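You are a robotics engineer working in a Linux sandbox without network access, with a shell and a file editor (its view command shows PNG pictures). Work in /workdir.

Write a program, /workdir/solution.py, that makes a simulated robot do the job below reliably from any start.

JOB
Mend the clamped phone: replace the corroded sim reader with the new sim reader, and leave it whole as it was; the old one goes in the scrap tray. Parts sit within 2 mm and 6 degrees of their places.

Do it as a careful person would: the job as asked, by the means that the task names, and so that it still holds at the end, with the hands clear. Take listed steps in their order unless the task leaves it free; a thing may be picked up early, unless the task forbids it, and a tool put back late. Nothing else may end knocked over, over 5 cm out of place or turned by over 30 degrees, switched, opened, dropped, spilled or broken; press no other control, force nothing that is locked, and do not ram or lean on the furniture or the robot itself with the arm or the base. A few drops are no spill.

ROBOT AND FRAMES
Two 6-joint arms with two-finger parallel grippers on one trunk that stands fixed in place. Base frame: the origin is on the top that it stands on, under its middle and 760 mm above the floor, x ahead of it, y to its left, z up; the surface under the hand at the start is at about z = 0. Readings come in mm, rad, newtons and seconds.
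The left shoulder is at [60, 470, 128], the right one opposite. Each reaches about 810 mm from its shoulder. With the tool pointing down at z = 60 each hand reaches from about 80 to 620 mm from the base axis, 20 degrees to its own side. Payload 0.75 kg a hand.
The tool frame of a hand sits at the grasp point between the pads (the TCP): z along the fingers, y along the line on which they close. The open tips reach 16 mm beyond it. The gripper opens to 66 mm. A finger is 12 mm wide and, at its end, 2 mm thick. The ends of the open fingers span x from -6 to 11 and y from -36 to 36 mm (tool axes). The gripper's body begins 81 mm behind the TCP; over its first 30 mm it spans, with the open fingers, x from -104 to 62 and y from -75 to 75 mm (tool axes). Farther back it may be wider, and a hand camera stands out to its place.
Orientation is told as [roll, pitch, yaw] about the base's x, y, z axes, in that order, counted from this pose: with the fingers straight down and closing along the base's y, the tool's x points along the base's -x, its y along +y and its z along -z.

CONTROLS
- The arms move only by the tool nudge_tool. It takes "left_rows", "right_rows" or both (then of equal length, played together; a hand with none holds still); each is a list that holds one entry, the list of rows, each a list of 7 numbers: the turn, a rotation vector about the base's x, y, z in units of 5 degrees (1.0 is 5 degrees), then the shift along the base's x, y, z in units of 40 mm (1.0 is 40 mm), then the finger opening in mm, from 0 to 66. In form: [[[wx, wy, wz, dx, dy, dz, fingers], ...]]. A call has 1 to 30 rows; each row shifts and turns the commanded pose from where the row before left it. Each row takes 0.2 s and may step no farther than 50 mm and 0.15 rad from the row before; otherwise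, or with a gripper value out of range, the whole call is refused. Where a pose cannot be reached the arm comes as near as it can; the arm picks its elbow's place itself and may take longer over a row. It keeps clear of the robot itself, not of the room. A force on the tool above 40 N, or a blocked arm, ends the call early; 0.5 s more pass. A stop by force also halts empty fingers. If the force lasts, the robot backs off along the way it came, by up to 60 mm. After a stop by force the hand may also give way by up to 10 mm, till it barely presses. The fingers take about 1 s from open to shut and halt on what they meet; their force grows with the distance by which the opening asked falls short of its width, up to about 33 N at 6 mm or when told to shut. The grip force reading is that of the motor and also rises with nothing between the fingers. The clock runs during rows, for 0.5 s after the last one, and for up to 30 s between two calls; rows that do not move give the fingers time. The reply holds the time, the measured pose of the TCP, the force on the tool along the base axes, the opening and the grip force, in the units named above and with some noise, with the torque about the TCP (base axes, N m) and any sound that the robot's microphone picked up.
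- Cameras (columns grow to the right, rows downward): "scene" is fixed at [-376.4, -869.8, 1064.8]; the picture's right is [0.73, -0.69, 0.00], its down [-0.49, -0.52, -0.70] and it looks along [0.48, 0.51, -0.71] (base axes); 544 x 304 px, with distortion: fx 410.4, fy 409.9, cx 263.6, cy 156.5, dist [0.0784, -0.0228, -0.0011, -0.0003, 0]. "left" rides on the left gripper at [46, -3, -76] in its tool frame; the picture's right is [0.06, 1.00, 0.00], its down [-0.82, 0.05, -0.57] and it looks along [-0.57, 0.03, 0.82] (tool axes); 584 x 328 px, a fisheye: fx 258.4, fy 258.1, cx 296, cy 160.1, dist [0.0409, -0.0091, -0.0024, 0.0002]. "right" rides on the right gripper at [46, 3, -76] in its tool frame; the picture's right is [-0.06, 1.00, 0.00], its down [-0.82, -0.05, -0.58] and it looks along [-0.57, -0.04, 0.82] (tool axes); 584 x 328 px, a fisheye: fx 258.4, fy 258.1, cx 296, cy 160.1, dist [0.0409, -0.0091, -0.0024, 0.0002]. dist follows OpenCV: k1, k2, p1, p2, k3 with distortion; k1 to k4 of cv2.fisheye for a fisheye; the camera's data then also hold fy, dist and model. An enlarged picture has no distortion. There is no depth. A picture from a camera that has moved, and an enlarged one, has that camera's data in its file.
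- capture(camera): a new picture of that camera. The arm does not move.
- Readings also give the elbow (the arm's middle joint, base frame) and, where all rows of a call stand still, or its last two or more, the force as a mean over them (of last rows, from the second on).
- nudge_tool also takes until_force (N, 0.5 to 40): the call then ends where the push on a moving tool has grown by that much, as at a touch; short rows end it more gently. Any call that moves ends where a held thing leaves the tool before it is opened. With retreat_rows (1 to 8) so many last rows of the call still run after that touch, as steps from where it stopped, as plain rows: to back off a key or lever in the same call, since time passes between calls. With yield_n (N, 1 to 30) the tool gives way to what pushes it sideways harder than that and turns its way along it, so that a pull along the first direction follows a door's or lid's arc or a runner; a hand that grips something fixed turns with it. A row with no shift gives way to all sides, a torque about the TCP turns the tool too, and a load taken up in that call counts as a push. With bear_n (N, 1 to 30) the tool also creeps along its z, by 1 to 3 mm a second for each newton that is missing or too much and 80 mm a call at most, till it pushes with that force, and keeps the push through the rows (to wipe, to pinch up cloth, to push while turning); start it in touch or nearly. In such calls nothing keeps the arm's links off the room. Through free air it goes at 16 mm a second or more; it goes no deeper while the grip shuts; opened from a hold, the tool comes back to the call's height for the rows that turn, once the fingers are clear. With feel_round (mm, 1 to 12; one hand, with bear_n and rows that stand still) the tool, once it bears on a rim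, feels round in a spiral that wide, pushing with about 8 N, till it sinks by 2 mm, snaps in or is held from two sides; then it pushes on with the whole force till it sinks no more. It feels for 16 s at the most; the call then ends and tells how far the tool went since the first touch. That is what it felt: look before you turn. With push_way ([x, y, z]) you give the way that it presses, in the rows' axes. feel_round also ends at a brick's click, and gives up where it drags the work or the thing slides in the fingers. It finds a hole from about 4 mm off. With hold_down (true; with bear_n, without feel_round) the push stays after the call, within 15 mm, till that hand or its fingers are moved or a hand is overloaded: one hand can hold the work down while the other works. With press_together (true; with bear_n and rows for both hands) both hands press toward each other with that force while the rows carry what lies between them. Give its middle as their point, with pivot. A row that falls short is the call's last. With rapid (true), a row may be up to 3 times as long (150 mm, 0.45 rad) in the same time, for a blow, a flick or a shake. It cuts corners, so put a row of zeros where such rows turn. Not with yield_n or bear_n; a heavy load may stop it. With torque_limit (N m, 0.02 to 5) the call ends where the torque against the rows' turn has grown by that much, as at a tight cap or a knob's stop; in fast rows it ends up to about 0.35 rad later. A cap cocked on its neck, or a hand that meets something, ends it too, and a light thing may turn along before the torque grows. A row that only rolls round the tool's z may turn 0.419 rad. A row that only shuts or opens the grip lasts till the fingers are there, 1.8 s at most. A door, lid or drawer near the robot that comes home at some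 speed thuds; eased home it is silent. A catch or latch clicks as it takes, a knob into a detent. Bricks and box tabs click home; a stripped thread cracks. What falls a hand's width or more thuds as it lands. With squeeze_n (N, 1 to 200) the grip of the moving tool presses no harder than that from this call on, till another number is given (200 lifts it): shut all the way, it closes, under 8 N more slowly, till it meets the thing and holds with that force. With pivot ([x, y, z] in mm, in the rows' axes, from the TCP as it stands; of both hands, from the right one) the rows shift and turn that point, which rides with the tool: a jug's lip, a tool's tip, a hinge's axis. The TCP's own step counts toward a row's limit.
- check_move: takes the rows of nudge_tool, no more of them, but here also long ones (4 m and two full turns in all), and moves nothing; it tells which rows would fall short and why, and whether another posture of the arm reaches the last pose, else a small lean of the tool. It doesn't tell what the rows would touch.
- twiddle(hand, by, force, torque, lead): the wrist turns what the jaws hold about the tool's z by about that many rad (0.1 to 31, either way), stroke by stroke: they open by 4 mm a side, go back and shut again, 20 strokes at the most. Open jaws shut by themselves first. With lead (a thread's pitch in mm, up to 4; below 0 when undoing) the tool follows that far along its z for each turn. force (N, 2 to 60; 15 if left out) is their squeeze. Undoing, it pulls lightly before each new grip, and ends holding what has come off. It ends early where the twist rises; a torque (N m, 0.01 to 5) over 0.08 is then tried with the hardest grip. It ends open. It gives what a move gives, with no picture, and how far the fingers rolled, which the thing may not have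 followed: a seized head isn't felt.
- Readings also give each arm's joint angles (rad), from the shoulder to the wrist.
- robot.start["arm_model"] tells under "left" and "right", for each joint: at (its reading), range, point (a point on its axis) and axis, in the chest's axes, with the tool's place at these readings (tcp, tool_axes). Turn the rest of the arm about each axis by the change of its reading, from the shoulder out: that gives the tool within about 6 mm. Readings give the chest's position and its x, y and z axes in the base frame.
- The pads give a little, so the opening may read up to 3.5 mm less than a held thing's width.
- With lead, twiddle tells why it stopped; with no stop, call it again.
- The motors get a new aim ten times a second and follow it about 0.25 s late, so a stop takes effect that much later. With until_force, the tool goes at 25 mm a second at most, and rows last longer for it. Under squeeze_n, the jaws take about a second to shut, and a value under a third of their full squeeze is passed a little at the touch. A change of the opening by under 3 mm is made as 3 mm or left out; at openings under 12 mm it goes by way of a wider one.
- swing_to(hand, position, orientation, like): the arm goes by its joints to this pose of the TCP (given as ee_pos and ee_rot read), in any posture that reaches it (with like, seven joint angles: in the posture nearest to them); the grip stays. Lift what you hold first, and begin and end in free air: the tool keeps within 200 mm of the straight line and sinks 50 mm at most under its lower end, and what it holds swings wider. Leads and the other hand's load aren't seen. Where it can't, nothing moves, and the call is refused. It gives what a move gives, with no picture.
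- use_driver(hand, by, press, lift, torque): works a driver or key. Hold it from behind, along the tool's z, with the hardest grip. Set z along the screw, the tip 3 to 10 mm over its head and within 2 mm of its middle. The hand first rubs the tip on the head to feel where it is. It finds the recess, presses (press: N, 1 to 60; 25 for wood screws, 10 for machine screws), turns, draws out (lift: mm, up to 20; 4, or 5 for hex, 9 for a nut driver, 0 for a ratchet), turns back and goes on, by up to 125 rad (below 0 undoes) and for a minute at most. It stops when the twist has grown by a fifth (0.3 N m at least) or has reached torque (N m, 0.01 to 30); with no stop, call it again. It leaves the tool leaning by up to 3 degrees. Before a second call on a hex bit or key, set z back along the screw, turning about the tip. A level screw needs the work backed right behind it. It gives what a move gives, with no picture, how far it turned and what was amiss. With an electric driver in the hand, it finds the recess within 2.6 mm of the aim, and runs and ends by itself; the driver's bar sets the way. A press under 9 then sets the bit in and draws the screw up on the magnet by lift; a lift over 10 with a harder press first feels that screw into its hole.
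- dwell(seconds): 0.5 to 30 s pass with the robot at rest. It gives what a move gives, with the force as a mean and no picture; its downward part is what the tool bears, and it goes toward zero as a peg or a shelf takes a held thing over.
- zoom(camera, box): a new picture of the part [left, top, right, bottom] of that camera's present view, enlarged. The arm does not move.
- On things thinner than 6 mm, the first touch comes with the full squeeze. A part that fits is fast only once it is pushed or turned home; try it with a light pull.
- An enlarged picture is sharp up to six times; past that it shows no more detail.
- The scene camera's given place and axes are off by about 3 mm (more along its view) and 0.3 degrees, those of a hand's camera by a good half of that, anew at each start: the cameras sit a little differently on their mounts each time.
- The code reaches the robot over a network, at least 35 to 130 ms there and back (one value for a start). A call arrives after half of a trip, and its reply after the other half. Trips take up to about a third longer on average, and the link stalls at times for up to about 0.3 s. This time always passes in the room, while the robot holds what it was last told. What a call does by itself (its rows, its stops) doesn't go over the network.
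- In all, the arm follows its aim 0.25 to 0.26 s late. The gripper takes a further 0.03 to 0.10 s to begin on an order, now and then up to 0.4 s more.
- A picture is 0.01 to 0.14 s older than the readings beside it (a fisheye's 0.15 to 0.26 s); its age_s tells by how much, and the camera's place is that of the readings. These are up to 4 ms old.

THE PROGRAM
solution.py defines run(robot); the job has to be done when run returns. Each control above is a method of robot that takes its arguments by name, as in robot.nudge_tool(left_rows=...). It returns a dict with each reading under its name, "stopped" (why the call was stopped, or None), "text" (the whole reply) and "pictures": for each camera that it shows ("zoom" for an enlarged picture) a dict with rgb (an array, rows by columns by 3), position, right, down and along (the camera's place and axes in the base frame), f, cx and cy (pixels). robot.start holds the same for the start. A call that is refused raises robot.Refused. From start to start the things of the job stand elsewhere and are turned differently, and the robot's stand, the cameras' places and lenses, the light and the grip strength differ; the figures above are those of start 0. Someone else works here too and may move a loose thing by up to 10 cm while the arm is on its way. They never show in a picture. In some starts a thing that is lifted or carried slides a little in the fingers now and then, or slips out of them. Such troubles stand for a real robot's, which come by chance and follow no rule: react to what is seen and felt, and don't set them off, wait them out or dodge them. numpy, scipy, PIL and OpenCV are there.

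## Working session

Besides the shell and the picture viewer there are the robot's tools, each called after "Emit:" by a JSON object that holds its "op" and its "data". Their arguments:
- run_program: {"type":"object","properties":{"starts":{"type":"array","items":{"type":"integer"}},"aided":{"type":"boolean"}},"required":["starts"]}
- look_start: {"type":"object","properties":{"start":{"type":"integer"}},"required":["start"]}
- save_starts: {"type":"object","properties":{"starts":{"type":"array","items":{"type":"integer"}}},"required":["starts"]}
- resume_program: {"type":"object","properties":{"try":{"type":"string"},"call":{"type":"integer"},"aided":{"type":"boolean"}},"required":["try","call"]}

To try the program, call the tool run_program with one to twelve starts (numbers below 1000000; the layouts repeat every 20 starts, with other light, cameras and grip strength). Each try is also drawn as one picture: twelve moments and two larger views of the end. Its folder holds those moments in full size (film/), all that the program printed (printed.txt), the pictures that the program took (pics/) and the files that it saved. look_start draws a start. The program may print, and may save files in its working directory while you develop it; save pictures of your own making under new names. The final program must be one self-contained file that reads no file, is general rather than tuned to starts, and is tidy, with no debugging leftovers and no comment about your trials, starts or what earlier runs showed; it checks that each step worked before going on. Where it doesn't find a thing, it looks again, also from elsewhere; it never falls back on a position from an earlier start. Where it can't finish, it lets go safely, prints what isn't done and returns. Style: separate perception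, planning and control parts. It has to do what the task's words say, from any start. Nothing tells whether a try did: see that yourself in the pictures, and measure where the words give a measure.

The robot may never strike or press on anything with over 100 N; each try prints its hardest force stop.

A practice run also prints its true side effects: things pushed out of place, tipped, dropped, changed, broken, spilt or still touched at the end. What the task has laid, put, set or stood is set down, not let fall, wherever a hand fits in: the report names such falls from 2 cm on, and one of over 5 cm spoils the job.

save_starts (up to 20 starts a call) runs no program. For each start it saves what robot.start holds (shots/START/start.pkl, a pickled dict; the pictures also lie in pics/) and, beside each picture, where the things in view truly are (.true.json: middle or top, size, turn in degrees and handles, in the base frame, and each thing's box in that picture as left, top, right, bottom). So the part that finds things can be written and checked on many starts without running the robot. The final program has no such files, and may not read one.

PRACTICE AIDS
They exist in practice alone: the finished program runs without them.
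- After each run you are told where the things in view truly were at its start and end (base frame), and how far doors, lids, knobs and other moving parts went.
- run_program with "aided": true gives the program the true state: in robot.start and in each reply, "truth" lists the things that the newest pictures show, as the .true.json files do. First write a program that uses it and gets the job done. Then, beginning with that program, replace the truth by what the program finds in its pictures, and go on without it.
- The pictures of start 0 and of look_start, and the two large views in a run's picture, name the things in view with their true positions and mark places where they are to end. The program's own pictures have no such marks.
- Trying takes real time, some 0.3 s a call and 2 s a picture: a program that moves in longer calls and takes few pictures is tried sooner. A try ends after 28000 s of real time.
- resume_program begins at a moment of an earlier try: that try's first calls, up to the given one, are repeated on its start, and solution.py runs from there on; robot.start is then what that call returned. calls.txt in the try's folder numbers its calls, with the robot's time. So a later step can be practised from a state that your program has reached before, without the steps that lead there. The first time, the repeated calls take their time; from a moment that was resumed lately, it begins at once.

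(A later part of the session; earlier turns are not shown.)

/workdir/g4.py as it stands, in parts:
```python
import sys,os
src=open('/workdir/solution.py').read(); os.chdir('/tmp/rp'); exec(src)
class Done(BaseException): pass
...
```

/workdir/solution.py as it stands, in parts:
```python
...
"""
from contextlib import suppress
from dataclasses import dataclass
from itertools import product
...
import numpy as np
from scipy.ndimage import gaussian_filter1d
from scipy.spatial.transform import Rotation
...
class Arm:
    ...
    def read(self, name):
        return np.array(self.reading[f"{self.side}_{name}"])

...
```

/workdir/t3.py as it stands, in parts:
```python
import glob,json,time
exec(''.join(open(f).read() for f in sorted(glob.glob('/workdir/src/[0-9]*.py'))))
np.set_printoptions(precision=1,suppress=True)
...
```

View /workdir/o.png

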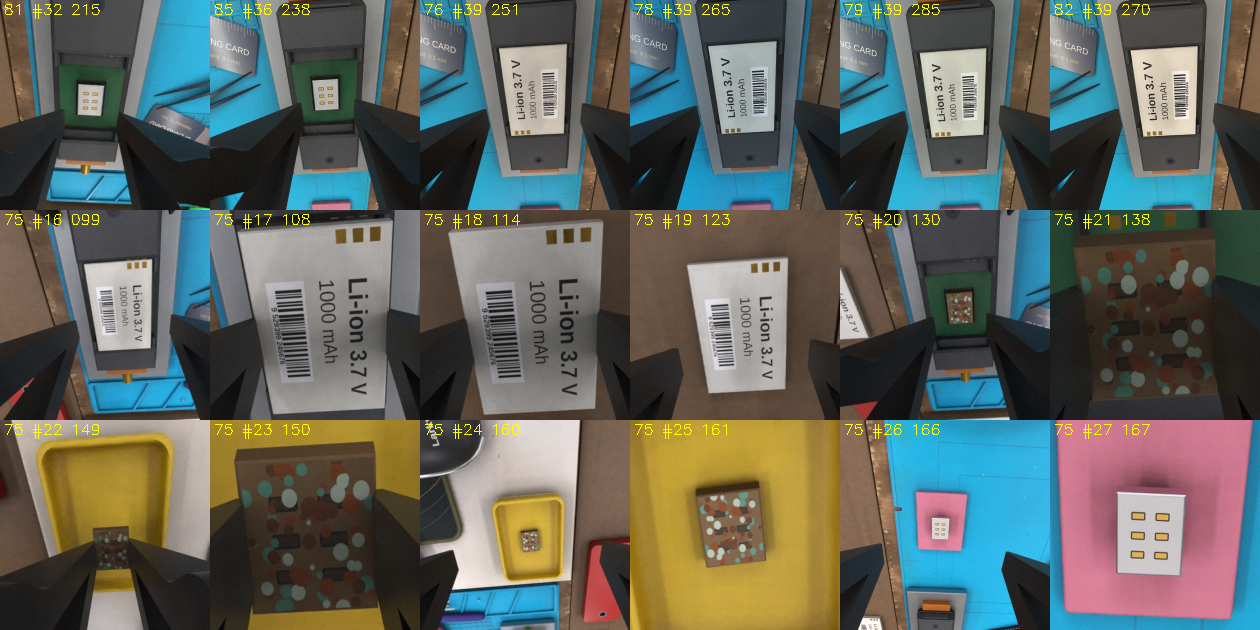

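```bash
cd /workdir && python3 - <<'EOF'
import re,glob,ast
for f in glob.glob('src/[0-9]*.py'):
    s=open(f).read(); t=re.sub(r'\n{4,}','\n\n\n',s)
    if t!=s: open(f,'w').write(t); print('blank lines fixed in',f)
src=''.join(open(f).read() for f in sorted(glob.glob('src/[0-9]*.py')))
assert ast.dump(ast.parse(src))==ast.dump(ast.parse(open('solution.py').read()))
print('4+ newlines left:',len(re.findall(r'\n{4,}',src)))
names={n.name for n in ast.walk(ast.parse(src)) if isinstance(n,(ast.FunctionDef,ast.ClassDef))}|set(re.findall(r'^([A-Z_]+)\b',src,re.M))|{'product','suppress','dataclass','gaussian_filter1d'}
print('used once only:',[n for n in names if len(re.findall(r'\b%s\b'%n,src))<2 and not n.startswith('__')])
open('solution.py','w').write(src)
EOF
cp solution.py old/solution_final_v8.py
```

```text
blank lines fixed in src/00_head.py
4+ newlines left: 1
used once only: []
```

Emit:
{"op": "run_program", "data": {"starts": [87,88,89,90,91,92,93,94,95,96,97,98]}}

```text
start 87: the program ran to its end; ended at 651 s after 285 calls; force stops 0; side effects: none; picture: runs/048_start87/film.png
truly, at the start (base frame, mm): clamped keypad phone middle [343.0, 10.0, 19.0], turned -90.0 degrees; new sim reader middle [345.0, 170.0, 18.0], turned -90.0 degrees; battery cover middle [343.0, 10.0, 32.0], turned -90.0 degrees; scrap tray top [335.0, -189.0, 17.0], turned -98.0 degrees; spare part pad middle [345.0, 170.0, 10.0], turned -90.0 degrees; scrap tray middle [335.0, -189.0, 21.0], turned -98.0 degrees; opening card middle [430.0, -34.0, 4.0], turned -20.0 degrees; magnet pin middle [472.0, 97.0, 16.0], turned -86.0 degrees; right mouse button middle [430.0, -263.0, 37.0], slid to -0.0 (shut 0.0, open 1.0); silicone work mat middle [450.0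, 100.0, 4.0], turned -90.0 degrees; toothbrush middle [496.0, -91.0, 12.0], turned -4.0 degrees; glue remover middle [504.0, -174.0, 28.0], turned 9.0 degrees; precision screwdriver middle [490.0, -108.0, 12.0], turned -4.0 degrees; computer mouse middle [405.0, -277.0, 32.0], turned 4.0 degrees; tweezer leg middle [463.0, 24.0, 7.0], turned to -0.0 degrees (shut 0.0, open 5.0); magnet pin middle [511.0, 125.0, 16.0], turned -86.0 degrees
truly, at the end (base frame, mm): clamped keypad phone middle [344.0, 10.0, 19.0], turned -90.0 degrees; battery cover middle [344.0, 10.0, 32.0], turned -90.0 degrees; corroded sim reader middle [336.0, -189.0, 19.0], turned -90.0 degrees; scrap tray top [335.0, -188.0, 17.0], turned -98.0 degrees; scrap tray middle [335.0, -188.0, 21.0], turned -98.0 degrees; computer mouse middle [405.0, -277.0, 32.0], turned 4.0 degrees; scroll wheel middle [429.0, -276.0, 41.0], turned to 0.0 degrees (shut 0.0, open 360.0); right mouse button middle [430.0, -263.0, 37.0], slid to -0.0 (shut 0.0, open 1.0); spare part pad middle [346.0, 170.0, 10.0], turned -90.0 degrees; left mouse button middle [432.0, -289.0, 37.0], slid to -0.0 (shut 0.0, open 1.0); hot air hose middle [403.0, 359.0, 27.0]; glue remover middle [504.0, -174.0, 28.0], turned 9.0 degrees; mouse pad middle [498.0, -304.0, 14.0], turned -89.0 degrees; magnet pin middle [472.0, 97.0, 16.0], turned -85.0 degrees; precision screwdriver middle [491.0, -108.0, 12.0], turned -3.0 degrees; wide tooth comb middle [458.0, 387.0, 4.0], turned -33.0 degrees
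truly, parts that move: right mouse button slides from 0 (shut) to 1 (open) mm: -0 at the start, -0 to -0 on the way, -0 at the end; tweezer leg turns from 0 (shut) to 5 (open) degrees: -0 at the start, -0 to -0 on the way, -0 at the end; scroll wheel turns from 0 (shut) to 360 (open) degrees: 0 at the start, 0 to 0 on the way, 0 at the end; remover speed button slides from 0 (shut) to 1 (open) mm: -0 at the start, -0 to -0 on the way, -0 at the end; remover power button slides from 0 (shut) to 1 (open) mm: -0 at the start, -0 to -0 on the way, -0 at the end; left mouse button slides from 0 (shut) to 1 (open) mm: -0 at the start, -0 to -0 on the way, -0 at the end
The phone is mended.

start 88: the program ran to its end; ended at 700 s after 302 calls; force stops 0; side effects: none; picture: runs/048_start88/film.png
truly, at the start (base frame, mm): clamped keypad phone middle [343.0, 10.0, 19.0], turned -90.0 degrees; new sim reader middle [345.0, 170.0, 18.0], turned -90.0 degrees; battery cover middle [343.0, 10.0, 32.0], turned -90.0 degrees; scrap tray top [319.0, -191.0, 17.0], turned -89.0 degrees; scrap tray middle [319.0, -191.0, 21.0], turned -89.0 degrees; right mouse button middle [430.0, -263.0, 37.0], slid to -0.0 (shut 0.0, open 1.0); computer mouse middle [405.0, -277.0, 32.0], turned 4.0 degrees; scroll wheel middle [429.0, -276.0, 41.0], turned to 0.0 degrees (shut 0.0, open 360.0); spare part pad middle [345.0, 170.0, 10.0], turned -90.0 degrees; left mouse button middle [432.0, -289.0, 37.0], slid to -0.0 (shut 0.0, open 1.0); glue remover middle [504.0, -174.0, 28.0], turned 9.0 degrees; opening card middle [430.0, -34.0, 4.0], turned -20.0 degrees; precision screwdriver middle [490.0, -108.0, 12.0], turned -4.0 degrees; magnet pin middle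 [472.0, 97.0, 16.0], turned -86.0 degrees; toothbrush middle [496.0, -91.0, 12.0], turned -4.0 degrees; silicone work mat middle [450.0, 100.0, 4.0], turned -90.0 degrees
truly, at the end (base frame, mm): clamped keypad phone middle [342.0, 8.0, 19.0], turned -90.0 degrees; battery cover middle [342.0, 8.0, 32.0], turned -90.0 degrees; corroded sim reader middle [321.0, -192.0, 19.0], turned -90.0 degrees; scrap tray top [320.0, -191.0, 17.0], turned -89.0 degrees; scrap tray middle [320.0, -191.0, 21.0], turned -89.0 degrees; computer mouse middle [405.0, -277.0, 32.0], turned 4.0 degrees; scroll wheel middle [429.0, -276.0, 41.0], turned to 0.0 degrees (shut 0.0, open 360.0); right mouse button middle [430.0, -263.0, 37.0], slid to -0.0 (shut 0.0, open 1.0); left mouse button middle [432.0, -289.0, 37.0], slid to -0.0 (shut 0.0, open 1.0); spare part pad middle [345.0, 170.0, 10.0], turned -90.0 degrees; hot air hose middle [403.0, 359.0, 27.0]; glue remover middle [504.0, -174.0, 28.0], turned 9.0 degrees; mouse pad middle [498.0, -304.0, 14.0], turned -89.0 degrees; precision screwdriver middle [490.0, -109.0, 12.0], turned -3.0 degrees; opening card middle [430.0, -34.0, 4.0], turned -20.0 degrees; toothbrush middle [496.0, -91.0, 12.0], turned -4.0 degrees
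truly, parts that move: right mouse button slides from 0 (shut) to 1 (open) mm: -0 at the start, -0 to -0 on the way, -0 at the end; scroll wheel turns from 0 (shut) to 360 (open) degrees: 0 at the start, 0 to 0 on the way, 0 at the end; left mouse button slides from 0 (shut) to 1 (open) mm: -0 at the start, -0 to -0 on the way, -0 at the end; tweezer leg turns from 0 (shut) to 5 (open) degrees: -0 at the start, -0 to -0 on the way, -0 at the end
The phone is mended.

start 89: the program ran to its end; ended at 702 s after 315 calls; force stops 0; side effects: none; picture: runs/048_start89/film.png
truly, at the start (base frame, mm): clamped keypad phone middle [343.0, -40.0, 19.0], turned -90.0 degrees; new sim reader middle [345.0, 120.0, 18.0], turned -90.0 degrees; battery cover middle [343.0, -40.0, 32.0], turned -90.0 degrees; scrap tray top [334.0, -236.0, 17.0], turned -85.0 degrees; spare part pad middle [345.0, 120.0, 10.0], turned -90.0 degrees; scrap tray middle [334.0, -236.0, 21.0], turned -85.0 degrees; magnet pin middle [472.0, 47.0, 16.0], turned -86.0 degrees; opening card middle [430.0, -84.0, 4.0], turned -20.0 degrees; silicone work mat middle [450.0, 50.0, 4.0], turned -90.0 degrees; right mouse button middle [430.0, -313.0, 37.0], slid to -0.0 (shut 0.0, open 1.0); magnet pin middle [511.0, 75.0, 16.0], turned -86.0 degrees; scroll wheel middle [429.0, -326.0, 41.0], turned to 0.0 degrees (shut 0.0, open 360.0); computer mouse middle [405.0, -327.0, 32.0], turned 4.0 degrees; toothbrush middle [496.0, -141.0, 12.0], turned -4.0 degrees; phone mainboard middle [511.0, 48.0, 16.0], turned -86.0 degrees; precision screwdriver middle [490.0, -158.0, 12.0], turned -4.0 degrees
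truly, at the end (base frame, mm): clamped keypad phone middle [344.0, -40.0, 19.0], turned -90.0 degrees; new sim reader middle [344.0, -47.0, 28.0], turned -90.0 degrees; battery cover middle [344.0, -40.0, 32.0], turned -90.0 degrees; corroded sim reader middle [336.0, -235.0, 19.0], turned -90.0 degrees; scrap tray top [335.0, -235.0, 17.0], turned -85.0 degrees; scrap tray middle [335.0, -235.0, 21.0], turned -85.0 degrees; computer mouse middle [405.0, -327.0, 32.0], turned 4.0 degrees; scroll wheel middle [429.0, -326.0, 41.0], turned to 0.0 degrees (shut 0.0, open 360.0); right mouse button middle [430.0, -313.0, 37.0], slid to -0.0 (shut 0.0, open 1.0); spare part pad middle [346.0, 120.0, 10.0], turned -90.0 degrees; left mouse button middle [432.0, -339.0, 37.0], slid to -0.0 (shut 0.0, open 1.0); hot air hose middle [402.0, 309.0, 27.0]; glue remover middle [504.0, -224.0, 28.0], turned 9.0 degrees; mouse pad middle [498.0, -354.0, 14.0], turned -89.0 degrees; wide tooth comb middle [458.0, 337.0, 4.0], turned -33.0 degrees; magnet pin middle [472.0, 47.0, 16.0], turned -85.0 degrees
truly, parts that move: right mouse button slides from 0 (shut) to 1 (open) mm: -0 at the start, -0 to -0 on the way, -0 at the end; scroll wheel turns from 0 (shut) to 360 (open) degrees: 0 at the start, 0 to 0 on the way, 0 at the end; left mouse button slides from 0 (shut) to 1 (open) mm: -0 at the start, -0 to -0 on the way, -0 at the end; tweezer leg turns from 0 (shut) to 5 (open) degrees: -0 at the start, -0 to -0 on the way, -0 at the end; remover speed button slides from 0 (shut) to 1 (open) mm: -0 at the start, -0 to -0 on the way, -0 at the end
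The phone is mended.

start 90: the program ran to its end; ended at 598 s after 293 calls; force stops 0; side effects: none; picture: runs/048_start90/film.png
truly, at the start (base frame, mm): clamped keypad phone middle [293.0, 10.0, 19.0], turned -90.0 degrees; new sim reader middle [295.0, 170.0, 18.0], turned -90.0 degrees; battery cover middle [293.0, 10.0, 32.0], turned -90.0 degrees; scrap tray top [280.0, -188.0, 17.0], turned -90.0 degrees; scrap tray middle [280.0, -188.0, 21.0], turned -90.0 degrees; spare part pad middle [295.0, 170.0, 10.0], turned -90.0 degrees; magnet pin middle [422.0, 97.0, 16.0], turned -86.0 degrees; silicone work mat middle [400.0, 100.0, 4.0], turned -90.0 degrees; right mouse button middle [380.0, -263.0, 37.0], slid to -0.0 (shut 0.0, open 1.0); glue remover middle [454.0, -174.0, 28.0], turned 9.0 degrees; scroll wheel middle [379.0, -276.0, 41.0], turned to 0.0 degrees (shut 0.0, open 360.0); magnet pin middle [461.0, 125.0, 16.0], turned -86.0 degrees; opening card middle [380.0, -34.0, 4.0], turned -20.0 degrees; phone mainboard middle [461.0, 98.0, 16.0], turned -86.0 degrees; magnet pin middle [459.0, 71.0, 16.0], turned -86.0 degrees; precision screwdriver middle [440.0, -108.0, 12.0], turned -4.0 degrees
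truly, at the end (base frame, mm): clamped keypad phone middle [293.0, 10.0, 19.0], turned -90.0 degrees; battery cover middle [293.0, 10.0, 32.0], turned -90.0 degrees; corroded sim reader middle [280.0, -187.0, 19.0], turned -90.0 degrees; scrap tray top [281.0, -187.0, 17.0], turned -90.0 degrees; scrap tray middle [281.0, -187.0, 21.0], turned -90.0 degrees; scroll wheel middle [379.0, -276.0, 41.0], turned to 0.0 degrees (shut 0.0, open 360.0); computer mouse middle [355.0, -277.0, 32.0], turned 4.0 degrees; right mouse button middle [380.0, -263.0, 37.0], slid to -0.0 (shut 0.0, open 1.0); left mouse button middle [382.0, -289.0, 37.0], slid to -0.0 (shut 0.0, open 1.0); spare part pad middle [295.0, 170.0, 10.0], turned -90.0 degrees; hot air hose middle [353.0, 359.0, 27.0]; glue remover middle [454.0, -174.0, 28.0], turned 9.0 degrees; mouse pad middle [448.0, -304.0, 14.0], turned -89.0 degrees; precision screwdriver middle [440.0, -109.0, 12.0], turned -3.0 degrees; toothbrush middle [446.0, -91.0, 12.0], turned -4.0 degrees; magnet pin middle [422.0, 97.0, 16.0], turned -85.0 degrees
truly, parts that move: right mouse button slides from 0 (shut) to 1 (open) mm: -0 at the start, -0 to -0 on the way, -0 at the end; scroll wheel turns from 0 (shut) to 360 (open) degrees: 0 at the start, 0 to 0 on the way, 0 at the end; left mouse button slides from 0 (shut) to 1 (open) mm: -0 at the start, -0 to -0 on the way, -0 at the end; tweezer leg turns from 0 (shut) to 5 (open) degrees: -0 at the start, -0 to -0 on the way, -0 at the end; remover speed button slides from 0 (shut) to 1 (open) mm: -0 at the start, -0 to -0 on the way, -0 at the end
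Setback: the battery is not where it was.
The phone is mended.

start 91: the program ran to its end; ended at 620 s after 284 calls; force stops 0; side effects: none; picture: runs/048_start91/film.png
truly, at the start (base frame, mm): clamped keypad phone middle [293.0, 10.0, 19.0], turned -90.0 degrees; new sim reader middle [295.0, 170.0, 18.0], turned -90.0 degrees; battery cover middle [293.0, 10.0, 32.0], turned -90.0 degrees; scrap tray top [271.0, -189.0, 17.0], turned -92.0 degrees; scrap tray middle [271.0, -189.0, 21.0], turned -92.0 degrees; magnet pin middle [422.0, 97.0, 16.0], turned -86.0 degrees; spare part pad middle [295.0, 170.0, 10.0], turned -90.0 degrees; silicone work mat middle [400.0, 100.0, 4.0], turned -90.0 degrees; right mouse button middle [380.0, -263.0, 37.0], slid to -0.0 (shut 0.0, open 1.0); glue remover middle [454.0, -174.0, 28.0], turned 9.0 degrees; magnet pin middle [461.0, 125.0, 16.0], turned -86.0 degrees; opening card middle [380.0, -34.0, 4.0], turned -20.0 degrees; phone mainboard middle [461.0, 98.0, 16.0], turned -86.0 degrees; magnet pin middle [459.0, 71.0, 16.0], turned -86.0 degrees; scroll wheel middle [379.0, -276.0, 41.0], turned to 0.0 degrees (shut 0.0, open 360.0); precision screwdriver middle [440.0, -108.0, 12.0], turned -4.0 degrees
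truly, at the end (base frame, mm): clamped keypad phone middle [294.0, 10.0, 19.0], turned -90.0 degrees; new sim reader middle [294.0, 3.0, 28.0], turned -90.0 degrees; battery cover middle [294.0, 10.0, 32.0], turned -90.0 degrees; corroded sim reader middle [271.0, -189.0, 19.0], turned -90.0 degrees; scrap tray top [272.0, -188.0, 17.0], turned -92.0 degrees; scrap tray middle [272.0, -188.0, 21.0], turned -92.0 degrees; computer mouse middle [355.0, -277.0, 32.0], turned 4.0 degrees; scroll wheel middle [379.0, -276.0, 41.0], turned to 0.0 degrees (shut 0.0, open 360.0); right mouse button middle [380.0, -263.0, 37.0], slid to -0.0 (shut 0.0, open 1.0); left mouse button middle [382.0, -289.0, 37.0], slid to -0.0 (shut 0.0, open 1.0); spare part pad middle [296.0, 170.0, 10.0], turned -90.0 degrees; hot air hose middle [353.0, 359.0, 27.0]; glue remover middle [454.0, -174.0, 28.0], turned 9.0 degrees; mouse pad middle [448.0, -304.0, 14.0], turned -89.0 degrees; precision screwdriver middle [441.0, -108.0, 12.0], turned -3.0 degrees; toothbrush middle [446.0, -91.0, 12.0], turned -4.0 degrees
truly, parts that move: right mouse button slides from 0 (shut) to 1 (open) mm: -0 at the start, -0 to -0 on the way, -0 at the end; scroll wheel turns from 0 (shut) to 360 (open) degrees: 0 at the start, 0 to 0 on the way, 0 at the end; left mouse button slides from 0 (shut) to 1 (open) mm: -0 at the start, -0 to -0 on the way, -0 at the end; tweezer leg turns from 0 (shut) to 5 (open) degrees: -0 at the start, -0 to -0 on the way, -0 at the end
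The phone is mended.

start 92: the program ran to its end; ended at 663 s after 315 calls; force stops 0; side effects: none; picture: runs/048_start92/film.png
truly, at the start (base frame, mm): clamped keypad phone middle [343.0, -40.0, 19.0], turned -90.0 degrees; new sim reader middle [345.0, 120.0, 18.0], turned -90.0 degrees; battery cover middle [343.0, -40.0, 32.0], turned -90.0 degrees; scrap tray top [335.0, -233.0, 17.0], turned -93.0 degrees; scrap tray middle [335.0, -233.0, 21.0], turned -93.0 degrees; spare part pad middle [345.0, 120.0, 10.0], turned -90.0 degrees; right mouse button middle [430.0, -313.0, 37.0], slid to -0.0 (shut 0.0, open 1.0); scroll wheel middle [429.0, -326.0, 41.0], turned to 0.0 degrees (shut 0.0, open 360.0); computer mouse middle [405.0, -327.0, 32.0], turned 4.0 degrees; glue remover middle [504.0, -224.0, 28.0], turned 9.0 degrees; left mouse button middle [432.0, -339.0, 37.0], slid to -0.0 (shut 0.0, open 1.0); precision screwdriver middle [490.0, -158.0, 12.0], turned -4.0 degrees; toothbrush middle [496.0, -141.0, 12.0], turned -4.0 degrees; opening card middle [430.0, -84.0, 4.0], turned -20.0 degrees; magnet pin middle [472.0, 47.0, 16.0], turned -86.0 degrees; silicone work mat middle [450.0, 50.0, 4.0], turned -90.0 degrees
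truly, at the end (base frame, mm): clamped keypad phone middle [344.0, -40.0, 19.0], turned -90.0 degrees; new sim reader middle [344.0, -47.0, 28.0], turned -90.0 degrees; battery cover middle [344.0, -40.0, 32.0], turned -90.0 degrees; corroded sim reader middle [335.0, -233.0, 19.0], turned -90.0 degrees; scrap tray top [335.0, -232.0, 17.0], turned -93.0 degrees; scrap tray middle [335.0, -232.0, 21.0], turned -93.0 degrees; computer mouse middle [405.0, -327.0, 32.0], turned 4.0 degrees; scroll wheel middle [429.0, -326.0, 41.0], turned to 0.0 degrees (shut 0.0, open 360.0); right mouse button middle [430.0, -313.0, 37.0], slid to -0.0 (shut 0.0, open 1.0); left mouse button middle [432.0, -339.0, 37.0], slid to -0.0 (shut 0.0, open 1.0); spare part pad middle [345.0, 120.0, 10.0], turned -90.0 degrees; hot air hose middle [402.0, 309.0, 27.0]; glue remover middle [504.0, -224.0, 28.0], turned 9.0 degrees; mouse pad middle [498.0, -354.0, 14.0], turned -89.0 degrees; precision screwdriver middle [490.0, -158.0, 12.0], turned -3.0 degrees; toothbrush middle [496.0, -141.0, 12.0], turned -4.0 degrees
truly, parts that move: right mouse button slides from 0 (shut) to 1 (open) mm: -0 at the start, -0 to -0 on the way, -0 at the end; scroll wheel turns from 0 (shut) to 360 (open) degrees: 0 at the start, 0 to 0 on the way, 0 at the end; left mouse button slides from 0 (shut) to 1 (open) mm: -0 at the start, -0 to -0 on the way, -0 at the end; tweezer leg turns from 0 (shut) to 5 (open) degrees: -0 at the start, -0 to -0 on the way, -0 at the end; remover speed button slides from 0 (shut) to 1 (open) mm: -0 at the start, -0 to -0 on the way, -0 at the end; remover power button slides from 0 (shut) to 1 (open) mm: -0 at the start, -0 to -0 on the way, -0 at the end
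Setback: the new SIM reader is not where it was.
The phone is mended.

start 93: the program ran to its end; ended at 588 s after 276 calls; force stops 0; side effects: none; picture: runs/048_start93/film.png
truly, at the start (base frame, mm): clamped keypad phone middle [343.0, 10.0, 19.0], turned -90.0 degrees; new sim reader middle [345.0, 170.0, 18.0], turned -90.0 degrees; battery cover middle [343.0, 10.0, 32.0], turned -90.0 degrees; scrap tray top [330.0, -188.0, 17.0], turned -90.0 degrees; scrap tray middle [330.0, -188.0, 21.0], turned -90.0 degrees; right mouse button middle [430.0, -263.0, 37.0], slid to -0.0 (shut 0.0, open 1.0); computer mouse middle [405.0, -277.0, 32.0], turned 4.0 degrees; scroll wheel middle [429.0, -276.0, 41.0], turned to 0.0 degrees (shut 0.0, open 360.0); left mouse button middle [432.0, -289.0, 37.0], slid to -0.0 (shut 0.0, open 1.0); glue remover middle [504.0, -174.0, 28.0], turned 9.0 degrees; opening card middle [430.0, -34.0, 4.0], turned -20.0 degrees; spare part pad middle [345.0, 170.0, 10.0], turned -90.0 degrees; precision screwdriver middle [490.0, -108.0, 12.0], turned -4.0 degrees; toothbrush middle [496.0, -91.0, 12.0], turned -4.0 degrees; slim screwdriver middle [535.0, -129.0, 4.0], turned 0.0 degrees; mouse pad middle [498.0, -304.0, 14.0], turned -89.0 degrees
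truly, at the end (base frame, mm): clamped keypad phone middle [343.0, 10.0, 19.0], turned -90.0 degrees; battery cover middle [343.0, 10.0, 32.0], turned -90.0 degrees; corroded sim reader middle [331.0, -188.0, 19.0], turned -89.0 degrees; scrap tray top [330.0, -187.0, 17.0], turned -90.0 degrees; scrap tray middle [330.0, -187.0, 21.0], turned -90.0 degrees; computer mouse middle [405.0, -277.0, 32.0], turned 4.0 degrees; scroll wheel middle [429.0, -276.0, 41.0], turned to 0.0 degrees (shut 0.0, open 360.0); right mouse button middle [430.0, -263.0, 37.0], slid to -0.0 (shut 0.0, open 1.0); left mouse button middle [432.0, -289.0, 37.0], slid to -0.0 (shut 0.0, open 1.0); spare part pad middle [345.0, 170.0, 10.0], turned -90.0 degrees; hot air hose middle [403.0, 359.0, 27.0]; glue remover middle [504.0, -174.0, 28.0], turned 9.0 degrees; mouse pad middle [498.0, -304.0, 14.0], turned -89.0 degrees; precision screwdriver middle [490.0, -108.0, 12.0], turned -3.0 degrees; magnet pin middle [472.0, 97.0, 16.0], turned -85.0 degrees; remover speed button middle [528.0, -145.0, 27.0], slid to -0.0 (shut 0.0, open 1.0)
truly, parts that move: right mouse button slides from 0 (shut) to 1 (open) mm: -0 at the start, -0 to -0 on the way, -0 at the end; scroll wheel turns from 0 (shut) to 360 (open) degrees: 0 at the start, 0 to 0 on the way, 0 at the end; left mouse button slides from 0 (shut) to 1 (open) mm: -0 at the start, -0 to -0 on the way, -0 at the end; tweezer leg turns from 0 (shut) to 5 (open) degrees: -0 at the start, -0 to -0 on the way, -0 at the end; remover speed button slides from 0 (shut) to 1 (open) mm: -0 at the start, -0 to -0 on the way, -0 at the end
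The phone is mended.

start 94: the program ran to its end; ended at 702 s after 336 calls; force stops 0; side effects: none; picture: runs/048_start94/film.png
truly, at the start (base frame, mm): clamped keypad phone middle [343.0, -40.0, 19.0], turned -90.0 degrees; new sim reader middle [345.0, 120.0, 18.0], turned -90.0 degrees; battery cover middle [343.0, -40.0, 32.0], turned -90.0 degrees; scrap tray top [333.0, -234.0, 17.0], turned -87.0 degrees; spare part pad middle [345.0, 120.0, 10.0], turned -90.0 degrees; magnet pin middle [472.0, 47.0, 16.0], turned -86.0 degrees; silicone work mat middle [450.0, 50.0, 4.0], turned -90.0 degrees; magnet pin middle [511.0, 75.0, 16.0], turned -86.0 degrees; phone mainboard middle [511.0, 48.0, 16.0], turned -86.0 degrees; magnet pin middle [509.0, 21.0, 16.0], turned -86.0 degrees; tweezer leg middle [463.0, -26.0, 7.0], turned to -0.0 degrees (shut 0.0, open 5.0); scrap tray middle [333.0, -234.0, 21.0], turned -87.0 degrees; tweezers middle [459.0, -33.0, 7.0], turned -159.0 degrees; hot air hose middle [402.0, 309.0, 27.0]; board holder plate middle [537.0, 43.0, 9.0], turned -105.0 degrees; magnet pin middle [538.0, 23.0, 16.0], turned -86.0 degrees
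truly, at the end (base frame, mm): clamped keypad phone middle [344.0, -39.0, 19.0], turned -90.0 degrees; new sim reader middle [344.0, -46.0, 27.0], turned -90.0 degrees; battery cover middle [344.0, -39.0, 32.0], turned -90.0 degrees; corroded sim reader middle [331.0, -235.0, 19.0], turned -89.0 degrees; scrap tray top [334.0, -234.0, 17.0], turned -87.0 degrees; scrap tray middle [334.0, -234.0, 21.0], turned -87.0 degrees; computer mouse middle [405.0, -327.0, 32.0], turned 4.0 degrees; scroll wheel middle [429.0, -326.0, 41.0], turned to 0.0 degrees (shut 0.0, open 360.0); right mouse button middle [430.0, -313.0, 37.0], slid to -0.0 (shut 0.0, open 1.0); left mouse button middle [432.0, -339.0, 37.0], slid to -0.0 (shut 0.0, open 1.0); spare part pad middle [346.0, 120.0, 10.0], turned -90.0 degrees; hot air hose middle [402.0, 309.0, 27.0]; glue remover middle [504.0, -224.0, 28.0], turned 9.0 degrees; mouse pad middle [498.0, -354.0, 14.0], turned -89.0 degrees; wide tooth comb middle [458.0, 337.0, 4.0], turned -33.0 degrees; precision screwdriver middle [490.0, -158.0, 12.0], turned -4.0 degrees
truly, parts that move: tweezer leg turns from 0 (shut) to 5 (open) degrees: -0 at the start, -0 to -0 on the way, -0 at the end; right mouse button slides from 0 (shut) to 1 (open) mm: -0 at the start, -0 to -0 on the way, -0 at the end; scroll wheel turns from 0 (shut) to 360 (open) degrees: 0 at the start, 0 to 0 on the way, 0 at the end; left mouse button slides from 0 (shut) to 1 (open) mm: -0 at the start, -0 to -0 on the way, -0 at the end
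Setback: the new SIM reader is not where it was.
The phone is mended.

start 95: the program ran to its end; ended at 559 s after 268 calls; force stops 0; side effects: none; picture: runs/048_start95/film.png
truly, at the start (base frame, mm): clamped keypad phone middle [293.0, -40.0, 19.0], turned -90.0 degrees; new sim reader middle [295.0, 120.0, 18.0], turned -90.0 degrees; battery cover middle [293.0, -40.0, 32.0], turned -90.0 degrees; scrap tray top [280.0, -238.0, 17.0], turned -90.0 degrees; right mouse button middle [380.0, -313.0, 37.0], slid to -0.0 (shut 0.0, open 1.0); scroll wheel middle [379.0, -326.0, 41.0], turned to 0.0 degrees (shut 0.0, open 360.0); magnet pin middle [422.0, 47.0, 16.0], turned -86.0 degrees; scrap tray middle [280.0, -238.0, 21.0], turned -90.0 degrees; glue remover middle [454.0, -224.0, 28.0], turned 9.0 degrees; left mouse button middle [382.0, -339.0, 37.0], slid to -0.0 (shut 0.0, open 1.0); computer mouse middle [355.0, -327.0, 32.0], turned 4.0 degrees; silicone work mat middle [400.0, 50.0, 4.0], turned -90.0 degrees; spare part pad middle [295.0, 120.0, 10.0], turned -90.0 degrees; magnet pin middle [461.0, 75.0, 16.0], turned -86.0 degrees; phone mainboard middle [461.0, 48.0, 16.0], turned -86.0 degrees; magnet pin middle [459.0, 21.0, 16.0], turned -86.0 degrees
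truly, at the end (base frame, mm): clamped keypad phone middle [293.0, -40.0, 19.0], turned -90.0 degrees; new sim reader middle [293.0, -47.0, 28.0], turned -90.0 degrees; battery cover middle [293.0, -40.0, 32.0], turned -90.0 degrees; corroded sim reader middle [280.0, -239.0, 19.0], turned -90.0 degrees; scrap tray top [280.0, -238.0, 17.0], turned -90.0 degrees; scroll wheel middle [379.0, -326.0, 41.0], turned to 0.0 degrees (shut 0.0, open 360.0); right mouse button middle [380.0, -313.0, 37.0], slid to -0.0 (shut 0.0, open 1.0); computer mouse middle [355.0, -327.0, 32.0], turned 4.0 degrees; scrap tray middle [280.0, -238.0, 21.0], turned -90.0 degrees; left mouse button middle [382.0, -339.0, 37.0], slid to -0.0 (shut 0.0, open 1.0); spare part pad middle [295.0, 120.0, 10.0], turned -90.0 degrees; hot air hose middle [352.0, 309.0, 27.0]; glue remover middle [454.0, -224.0, 28.0], turned 9.0 degrees; mouse pad middle [448.0, -354.0, 14.0], turned -89.0 degrees; magnet pin middle [422.0, 47.0, 16.0], turned -85.0 degrees; wide tooth comb middle [408.0, 337.0, 4.0], turned -33.0 degrees
truly, parts that move: right mouse button slides from 0 (shut) to 1 (open) mm: -0 at the start, -0 to -0 on the way, -0 at the end; scroll wheel turns from 0 (shut) to 360 (open) degrees: 0 at the start, 0 to 0 on the way, 0 at the end; left mouse button slides from 0 (shut) to 1 (open) mm: -0 at the start, -0 to -0 on the way, -0 at the end; tweezer leg turns from 0 (shut) to 5 (open) degrees: -0 at the start, -0 to -0 on the way, -0 at the end; remover speed button slides from 0 (shut) to 1 (open) mm: -0 at the start, -0 to -0 on the way, -0 at the end
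The phone is mended.

start 96: the program ran to its end; ended at 587 s after 272 calls; force stops 0; side effects: none; picture: runs/048_start96/film.png
truly, at the start (base frame, mm): clamped keypad phone middle [343.0, 10.0, 19.0], turned -90.0 degrees; new sim reader middle [345.0, 170.0, 18.0], turned -90.0 degrees; battery cover middle [343.0, 10.0, 32.0], turned -90.0 degrees; scrap tray top [319.0, -187.0, 17.0], turned -85.0 degrees; scrap tray middle [319.0, -187.0, 21.0], turned -85.0 degrees; spare part pad middle [345.0, 170.0, 10.0], turned -90.0 degrees; opening card middle [430.0, -34.0, 4.0], turned -20.0 degrees; magnet pin middle [472.0, 97.0, 16.0], turned -86.0 degrees; right mouse button middle [430.0, -263.0, 37.0], slid to -0.0 (shut 0.0, open 1.0); hot air hose middle [403.0, 359.0, 27.0]; scroll wheel middle [429.0, -276.0, 41.0], turned to 0.0 degrees (shut 0.0, open 360.0); silicone work mat middle [450.0, 100.0, 4.0], turned -90.0 degrees; magnet pin middle [511.0, 125.0, 16.0], turned -86.0 degrees; computer mouse middle [405.0, -277.0, 32.0], turned 4.0 degrees; toothbrush middle [496.0, -91.0, 12.0], turned -4.0 degrees; glue remover middle [504.0, -174.0, 28.0], turned 9.0 degrees
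truly, at the end (base frame, mm): clamped keypad phone middle [343.0, 10.0, 19.0], turned -90.0 degrees; battery cover middle [343.0, 10.0, 32.0], turned -90.0 degrees; corroded sim reader middle [319.0, -187.0, 19.0], turned -90.0 degrees; scrap tray top [320.0, -187.0, 17.0], turned -85.0 degrees; scrap tray middle [320.0, -187.0, 21.0], turned -85.0 degrees; computer mouse middle [405.0, -277.0, 32.0], turned 4.0 degrees; scroll wheel middle [429.0, -276.0, 41.0], turned to 0.0 degrees (shut 0.0, open 360.0); right mouse button middle [430.0, -263.0, 37.0], slid to -0.0 (shut 0.0, open 1.0); spare part pad middle [345.0, 170.0, 10.0], turned -90.0 degrees; left mouse button middle [432.0, -289.0, 37.0], slid to -0.0 (shut 0.0, open 1.0); hot air hose middle [403.0, 359.0, 27.0]; glue remover middle [504.0, -174.0, 28.0], turned 9.0 degrees; mouse pad middle [498.0, -304.0, 14.0], turned -89.0 degrees; precision screwdriver middle [490.0, -108.0, 12.0], turned -3.0 degrees; magnet pin middle [472.0, 97.0, 16.0], turned -85.0 degrees; opening card middle [431.0, -34.0, 4.0], turned -20.0 degrees
truly, parts that move: right mouse button slides from 0 (shut) to 1 (open) mm: -0 at the start, -0 to -0 on the way, -0 at the end; scroll wheel turns from 0 (shut) to 360 (open) degrees: 0 at the start, 0 to 0 on the way, 0 at the end; left mouse button slides from 0 (shut) to 1 (open) mm: -0 at the start, -0 to -0 on the way, -0 at the end; tweezer leg turns from 0 (shut) to 5 (open) degrees: -0 at the start, -0 to -0 on the way, -0 at the end; remover speed button slides from 0 (shut) to 1 (open) mm: -0 at the start, -0 to -0 on the way, -0 at the end; remover power button slides from 0 (shut) to 1 (open) mm: -0 at the start, -0 to -0 on the way, -0 at the end
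The phone is mended.

start 97: the program ran to its end; ended at 610 s after 284 calls; force stops 0; side effects: none; picture: runs/048_start97/film.png
truly, at the start (base frame, mm): clamped keypad phone middle [343.0, 10.0, 19.0], turned -90.0 degrees; new sim reader middle [345.0, 170.0, 18.0], turned -90.0 degrees; battery cover middle [343.0, 10.0, 32.0], turned -90.0 degrees; scrap tray top [330.0, -188.0, 17.0], turned -90.0 degrees; spare part pad middle [345.0, 170.0, 10.0], turned -90.0 degrees; magnet pin middle [472.0, 97.0, 16.0], turned -86.0 degrees; silicone work mat middle [450.0, 100.0, 4.0], turned -90.0 degrees; scrap tray middle [330.0, -188.0, 21.0], turned -90.0 degrees; magnet pin middle [511.0, 125.0, 16.0], turned -86.0 degrees; tweezer leg middle [463.0, 24.0, 7.0], turned to -0.0 degrees (shut 0.0, open 5.0); phone mainboard middle [511.0, 98.0, 16.0], turned -86.0 degrees; tweezers middle [459.0, 18.0, 7.0], turned -159.0 degrees; magnet pin middle [509.0, 71.0, 16.0], turned -86.0 degrees; opening card middle [430.0, -34.0, 4.0], turned -20.0 degrees; hot air hose middle [402.0, 360.0, 27.0]; magnet pin middle [538.0, 73.0, 16.0], turned -86.0 degrees
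truly, at the end (base frame, mm): clamped keypad phone middle [343.0, 9.0, 19.0], turned -90.0 degrees; battery cover middle [343.0, 9.0, 32.0], turned -90.0 degrees; corroded sim reader middle [330.0, -187.0, 19.0], turned -90.0 degrees; scrap tray top [330.0, -188.0, 17.0], turned -90.0 degrees; scrap tray middle [330.0, -188.0, 21.0], turned -90.0 degrees; spare part pad middle [345.0, 170.0, 10.0], turned -90.0 degrees; computer mouse middle [405.0, -277.0, 32.0], turned 4.0 degrees; scroll wheel middle [429.0, -276.0, 41.0], turned to 0.0 degrees (shut 0.0, open 360.0); right mouse button middle [430.0, -263.0, 37.0], slid to -0.0 (shut 0.0, open 1.0); hot air hose middle [402.0, 360.0, 27.0]; left mouse button middle [432.0, -289.0, 37.0], slid to -0.0 (shut 0.0, open 1.0); glue remover middle [504.0, -174.0, 28.0], turned 9.0 degrees; mouse pad middle [498.0, -304.0, 14.0], turned -89.0 degrees; magnet pin middle [472.0, 97.0, 16.0], turned -85.0 degrees; wide tooth comb middle [458.0, 387.0, 4.0], turned -33.0 degrees; silicone work mat middle [450.0, 100.0, 4.0], turned -90.0 degrees
truly, parts that move: tweezer leg turns from 0 (shut) to 5 (open) degrees: -0 at the start, -0 to -0 on the way, -0 at the end; right mouse button slides from 0 (shut) to 1 (open) mm: -0 at the start, -0 to -0 on the way, -0 at the end; scroll wheel turns from 0 (shut) to 360 (open) degrees: 0 at the start, 0 to 0 on the way, 0 at the end; remover speed button slides from 0 (shut) to 1 (open) mm: -0 at the start, -0 to -0 on the way, -0 at the end; remover power button slides from 0 (shut) to 1 (open) mm: -0 at the start, -0 to -0 on the way, -0 at the end; left mouse button slides from 0 (shut) to 1 (open) mm: -0 at the start, -0 to -0 on the way, -0 at the end
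The phone is mended.

start 98: the program ran to its end; ended at 611 s after 282 calls; force stops 0; side effects: none; picture: runs/048_start98/film.png
truly, at the start (base frame, mm): clamped keypad phone middle [343.0, 10.0, 19.0], turned -90.0 degrees; new sim reader middle [345.0, 170.0, 18.0], turned -90.0 degrees; battery cover middle [343.0, 10.0, 32.0], turned -90.0 degrees; scrap tray top [330.0, -188.0, 17.0], turned -90.0 degrees; spare part pad middle [345.0, 170.0, 10.0], turned -90.0 degrees; magnet pin middle [472.0, 97.0, 16.0], turned -86.0 degrees; silicone work mat middle [450.0, 100.0, 4.0], turned -90.0 degrees; scrap tray middle [330.0, -188.0, 21.0], turned -90.0 degrees; magnet pin middle [511.0, 125.0, 16.0], turned -86.0 degrees; tweezer leg middle [463.0, 24.0, 7.0], turned to -0.0 degrees (shut 0.0, open 5.0); tweezers middle [459.0, 17.0, 7.0], turned -159.0 degrees; phone mainboard middle [511.0, 98.0, 16.0], turned -86.0 degrees; magnet pin middle [509.0, 71.0, 16.0], turned -86.0 degrees; right mouse button middle [430.0, -263.0, 37.0], slid to -0.0 (shut 0.0, open 1.0); computer mouse middle [405.0, -277.0, 32.0], turned 4.0 degrees; opening card middle [430.0, -34.0, 4.0], turned -20.0 degrees
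truly, at the end (base frame, mm): clamped keypad phone middle [343.0, 10.0, 19.0], turned -90.0 degrees; new sim reader middle [343.0, 3.0, 28.0], turned -90.0 degrees; battery cover middle [343.0, 10.0, 32.0], turned -90.0 degrees; corroded sim reader middle [330.0, -188.0, 19.0], turned -90.0 degrees; scrap tray top [332.0, -187.0, 17.0], turned -90.0 degrees; scrap tray middle [332.0, -187.0, 21.0], turned -90.0 degrees; spare part pad middle [345.0, 170.0, 10.0], turned -90.0 degrees; computer mouse middle [405.0, -277.0, 32.0], turned 4.0 degrees; scroll wheel middle [429.0, -276.0, 41.0], turned to 0.0 degrees (shut 0.0, open 360.0); right mouse button middle [430.0, -263.0, 37.0], slid to -0.0 (shut 0.0, open 1.0); left mouse button middle [432.0, -289.0, 37.0], slid to -0.0 (shut 0.0, open 1.0); hot air hose middle [403.0, 359.0, 27.0]; glue remover middle [504.0, -174.0, 28.0], turned 9.0 degrees; mouse pad middle [498.0, -304.0, 14.0], turned -89.0 degrees; magnet pin middle [472.0, 97.0, 16.0], turned -85.0 degrees; wide tooth comb middle [458.0, 387.0, 4.0], turned -33.0 degrees
truly, parts that move: tweezer leg turns from 0 (shut) to 5 (open) degrees: -0 at the start, -0 to -0 on the way, -0 at the end; right mouse button slides from 0 (shut) to 1 (open) mm: -0 at the start, -0 to -0 on the way, -0 at the end; left mouse button slides from 0 (shut) to 1 (open) mm: -0 at the start, -0 to -0 on the way, -0 at the end; scroll wheel turns from 0 (shut) to 360 (open) degrees: 0 at the start, 0 to 0 on the way, 0 at the end; remover speed button slides from 0 (shut) to 1 (open) mm: -0 at the start, -0 to -0 on the way, -0 at the end; remover power button slides from 0 (shut) to 1 (open) mm: -0 at the start, -0 to -0 on the way, -0 at the end
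The phone is mended.
```

```bash
cd /workdir && cmp solution.py runs/048_start98/solution.py && echo same-as-run; cat > an17.py <<'EOF'
import glob,cv2,numpy as np,sys
def z(d): return sorted([p for p in glob.glob(d+'/pics/*.png') if 'zoom' in p],key=lambda p:int(p.split('/')[-1].split('_')[0]))
def shares(p):
    b,g,r=cv2.resize(cv2.imread(p),(120,120),interpolation=cv2.INTER_AREA).astype(float).transpose(2,0,1)
    mid=np.s_[30:90,35:85]
    green=((g>1.15*r)&(g>1.15*b))[mid].mean(); red=((g<.63*r)&(b<.63*r)&(g<b+.13*r))[mid].mean()
    white=((np.minimum(np.minimum(r,g),b)>120)&(abs(r-b)<45))[mid].mean()
    return green,red,white,((b>1.4*r)&(g>1.2*r)).mean()
rows=[[],[]]
for d in sorted(glob.glob('runs/%s_start*'%sys.argv[1])):
    ps=z(d); S=[shares(p) for p in ps]
    bat=max(i for i,s in enumerate(S) if s[2]>.25 and s[1]<.05 and s[3]>.1)
    board=[i for i,s in enumerate(S) if s[0]>.1 and s[2]<.25]
    rd=max(i for i in board if i<bat-4)
    for r,i in zip(rows,(rd,bat)):
        im=cv2.resize(cv2.imread(ps[i]),(200,200),interpolation=cv2.INTER_AREA); cv2.putText(im,'%s #%d/%d'%(d[-2:],i,len(ps)),(3,14),0,.5,(0,255,255),1); r.append(im)
cv2.imwrite('o.png',np.vstack([np.hstack(r[k:k+6]) for k in (0,6) for r in rows]))
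ims=[]
for s,a in ((90,32),(92,25),(94,25)):
    ps=z('runs/048_start%d'%s); row=[]
    for i in range(a,a+8):
        im=cv2.resize(cv2.imread(ps[i]),(150,150),interpolation=cv2.INTER_AREA); cv2.putText(im,'%d #%d'%(s,i),(3,14),0,.5,(0,255,255),1); row.append(im)
    ims.append(np.hstack(row))
cv2.imwrite('o.png',np.vstack([cv2.imread('o.png')]+ims))
EOF
python3 an17.py 048
```

```text
same-as-run
```

View /workdir/o.png

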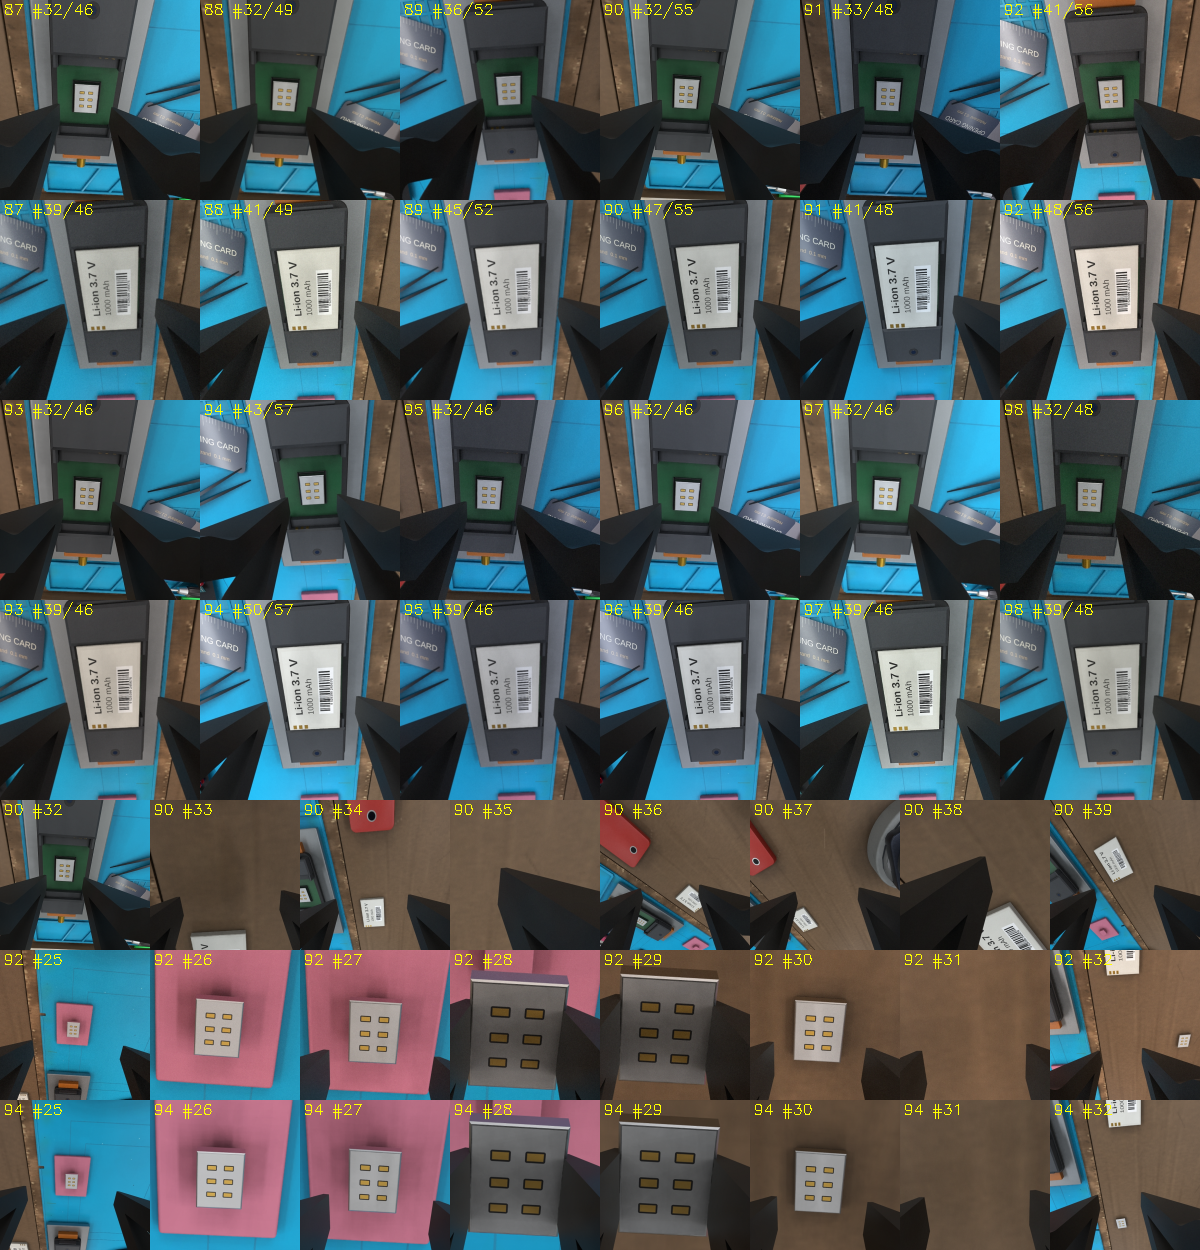

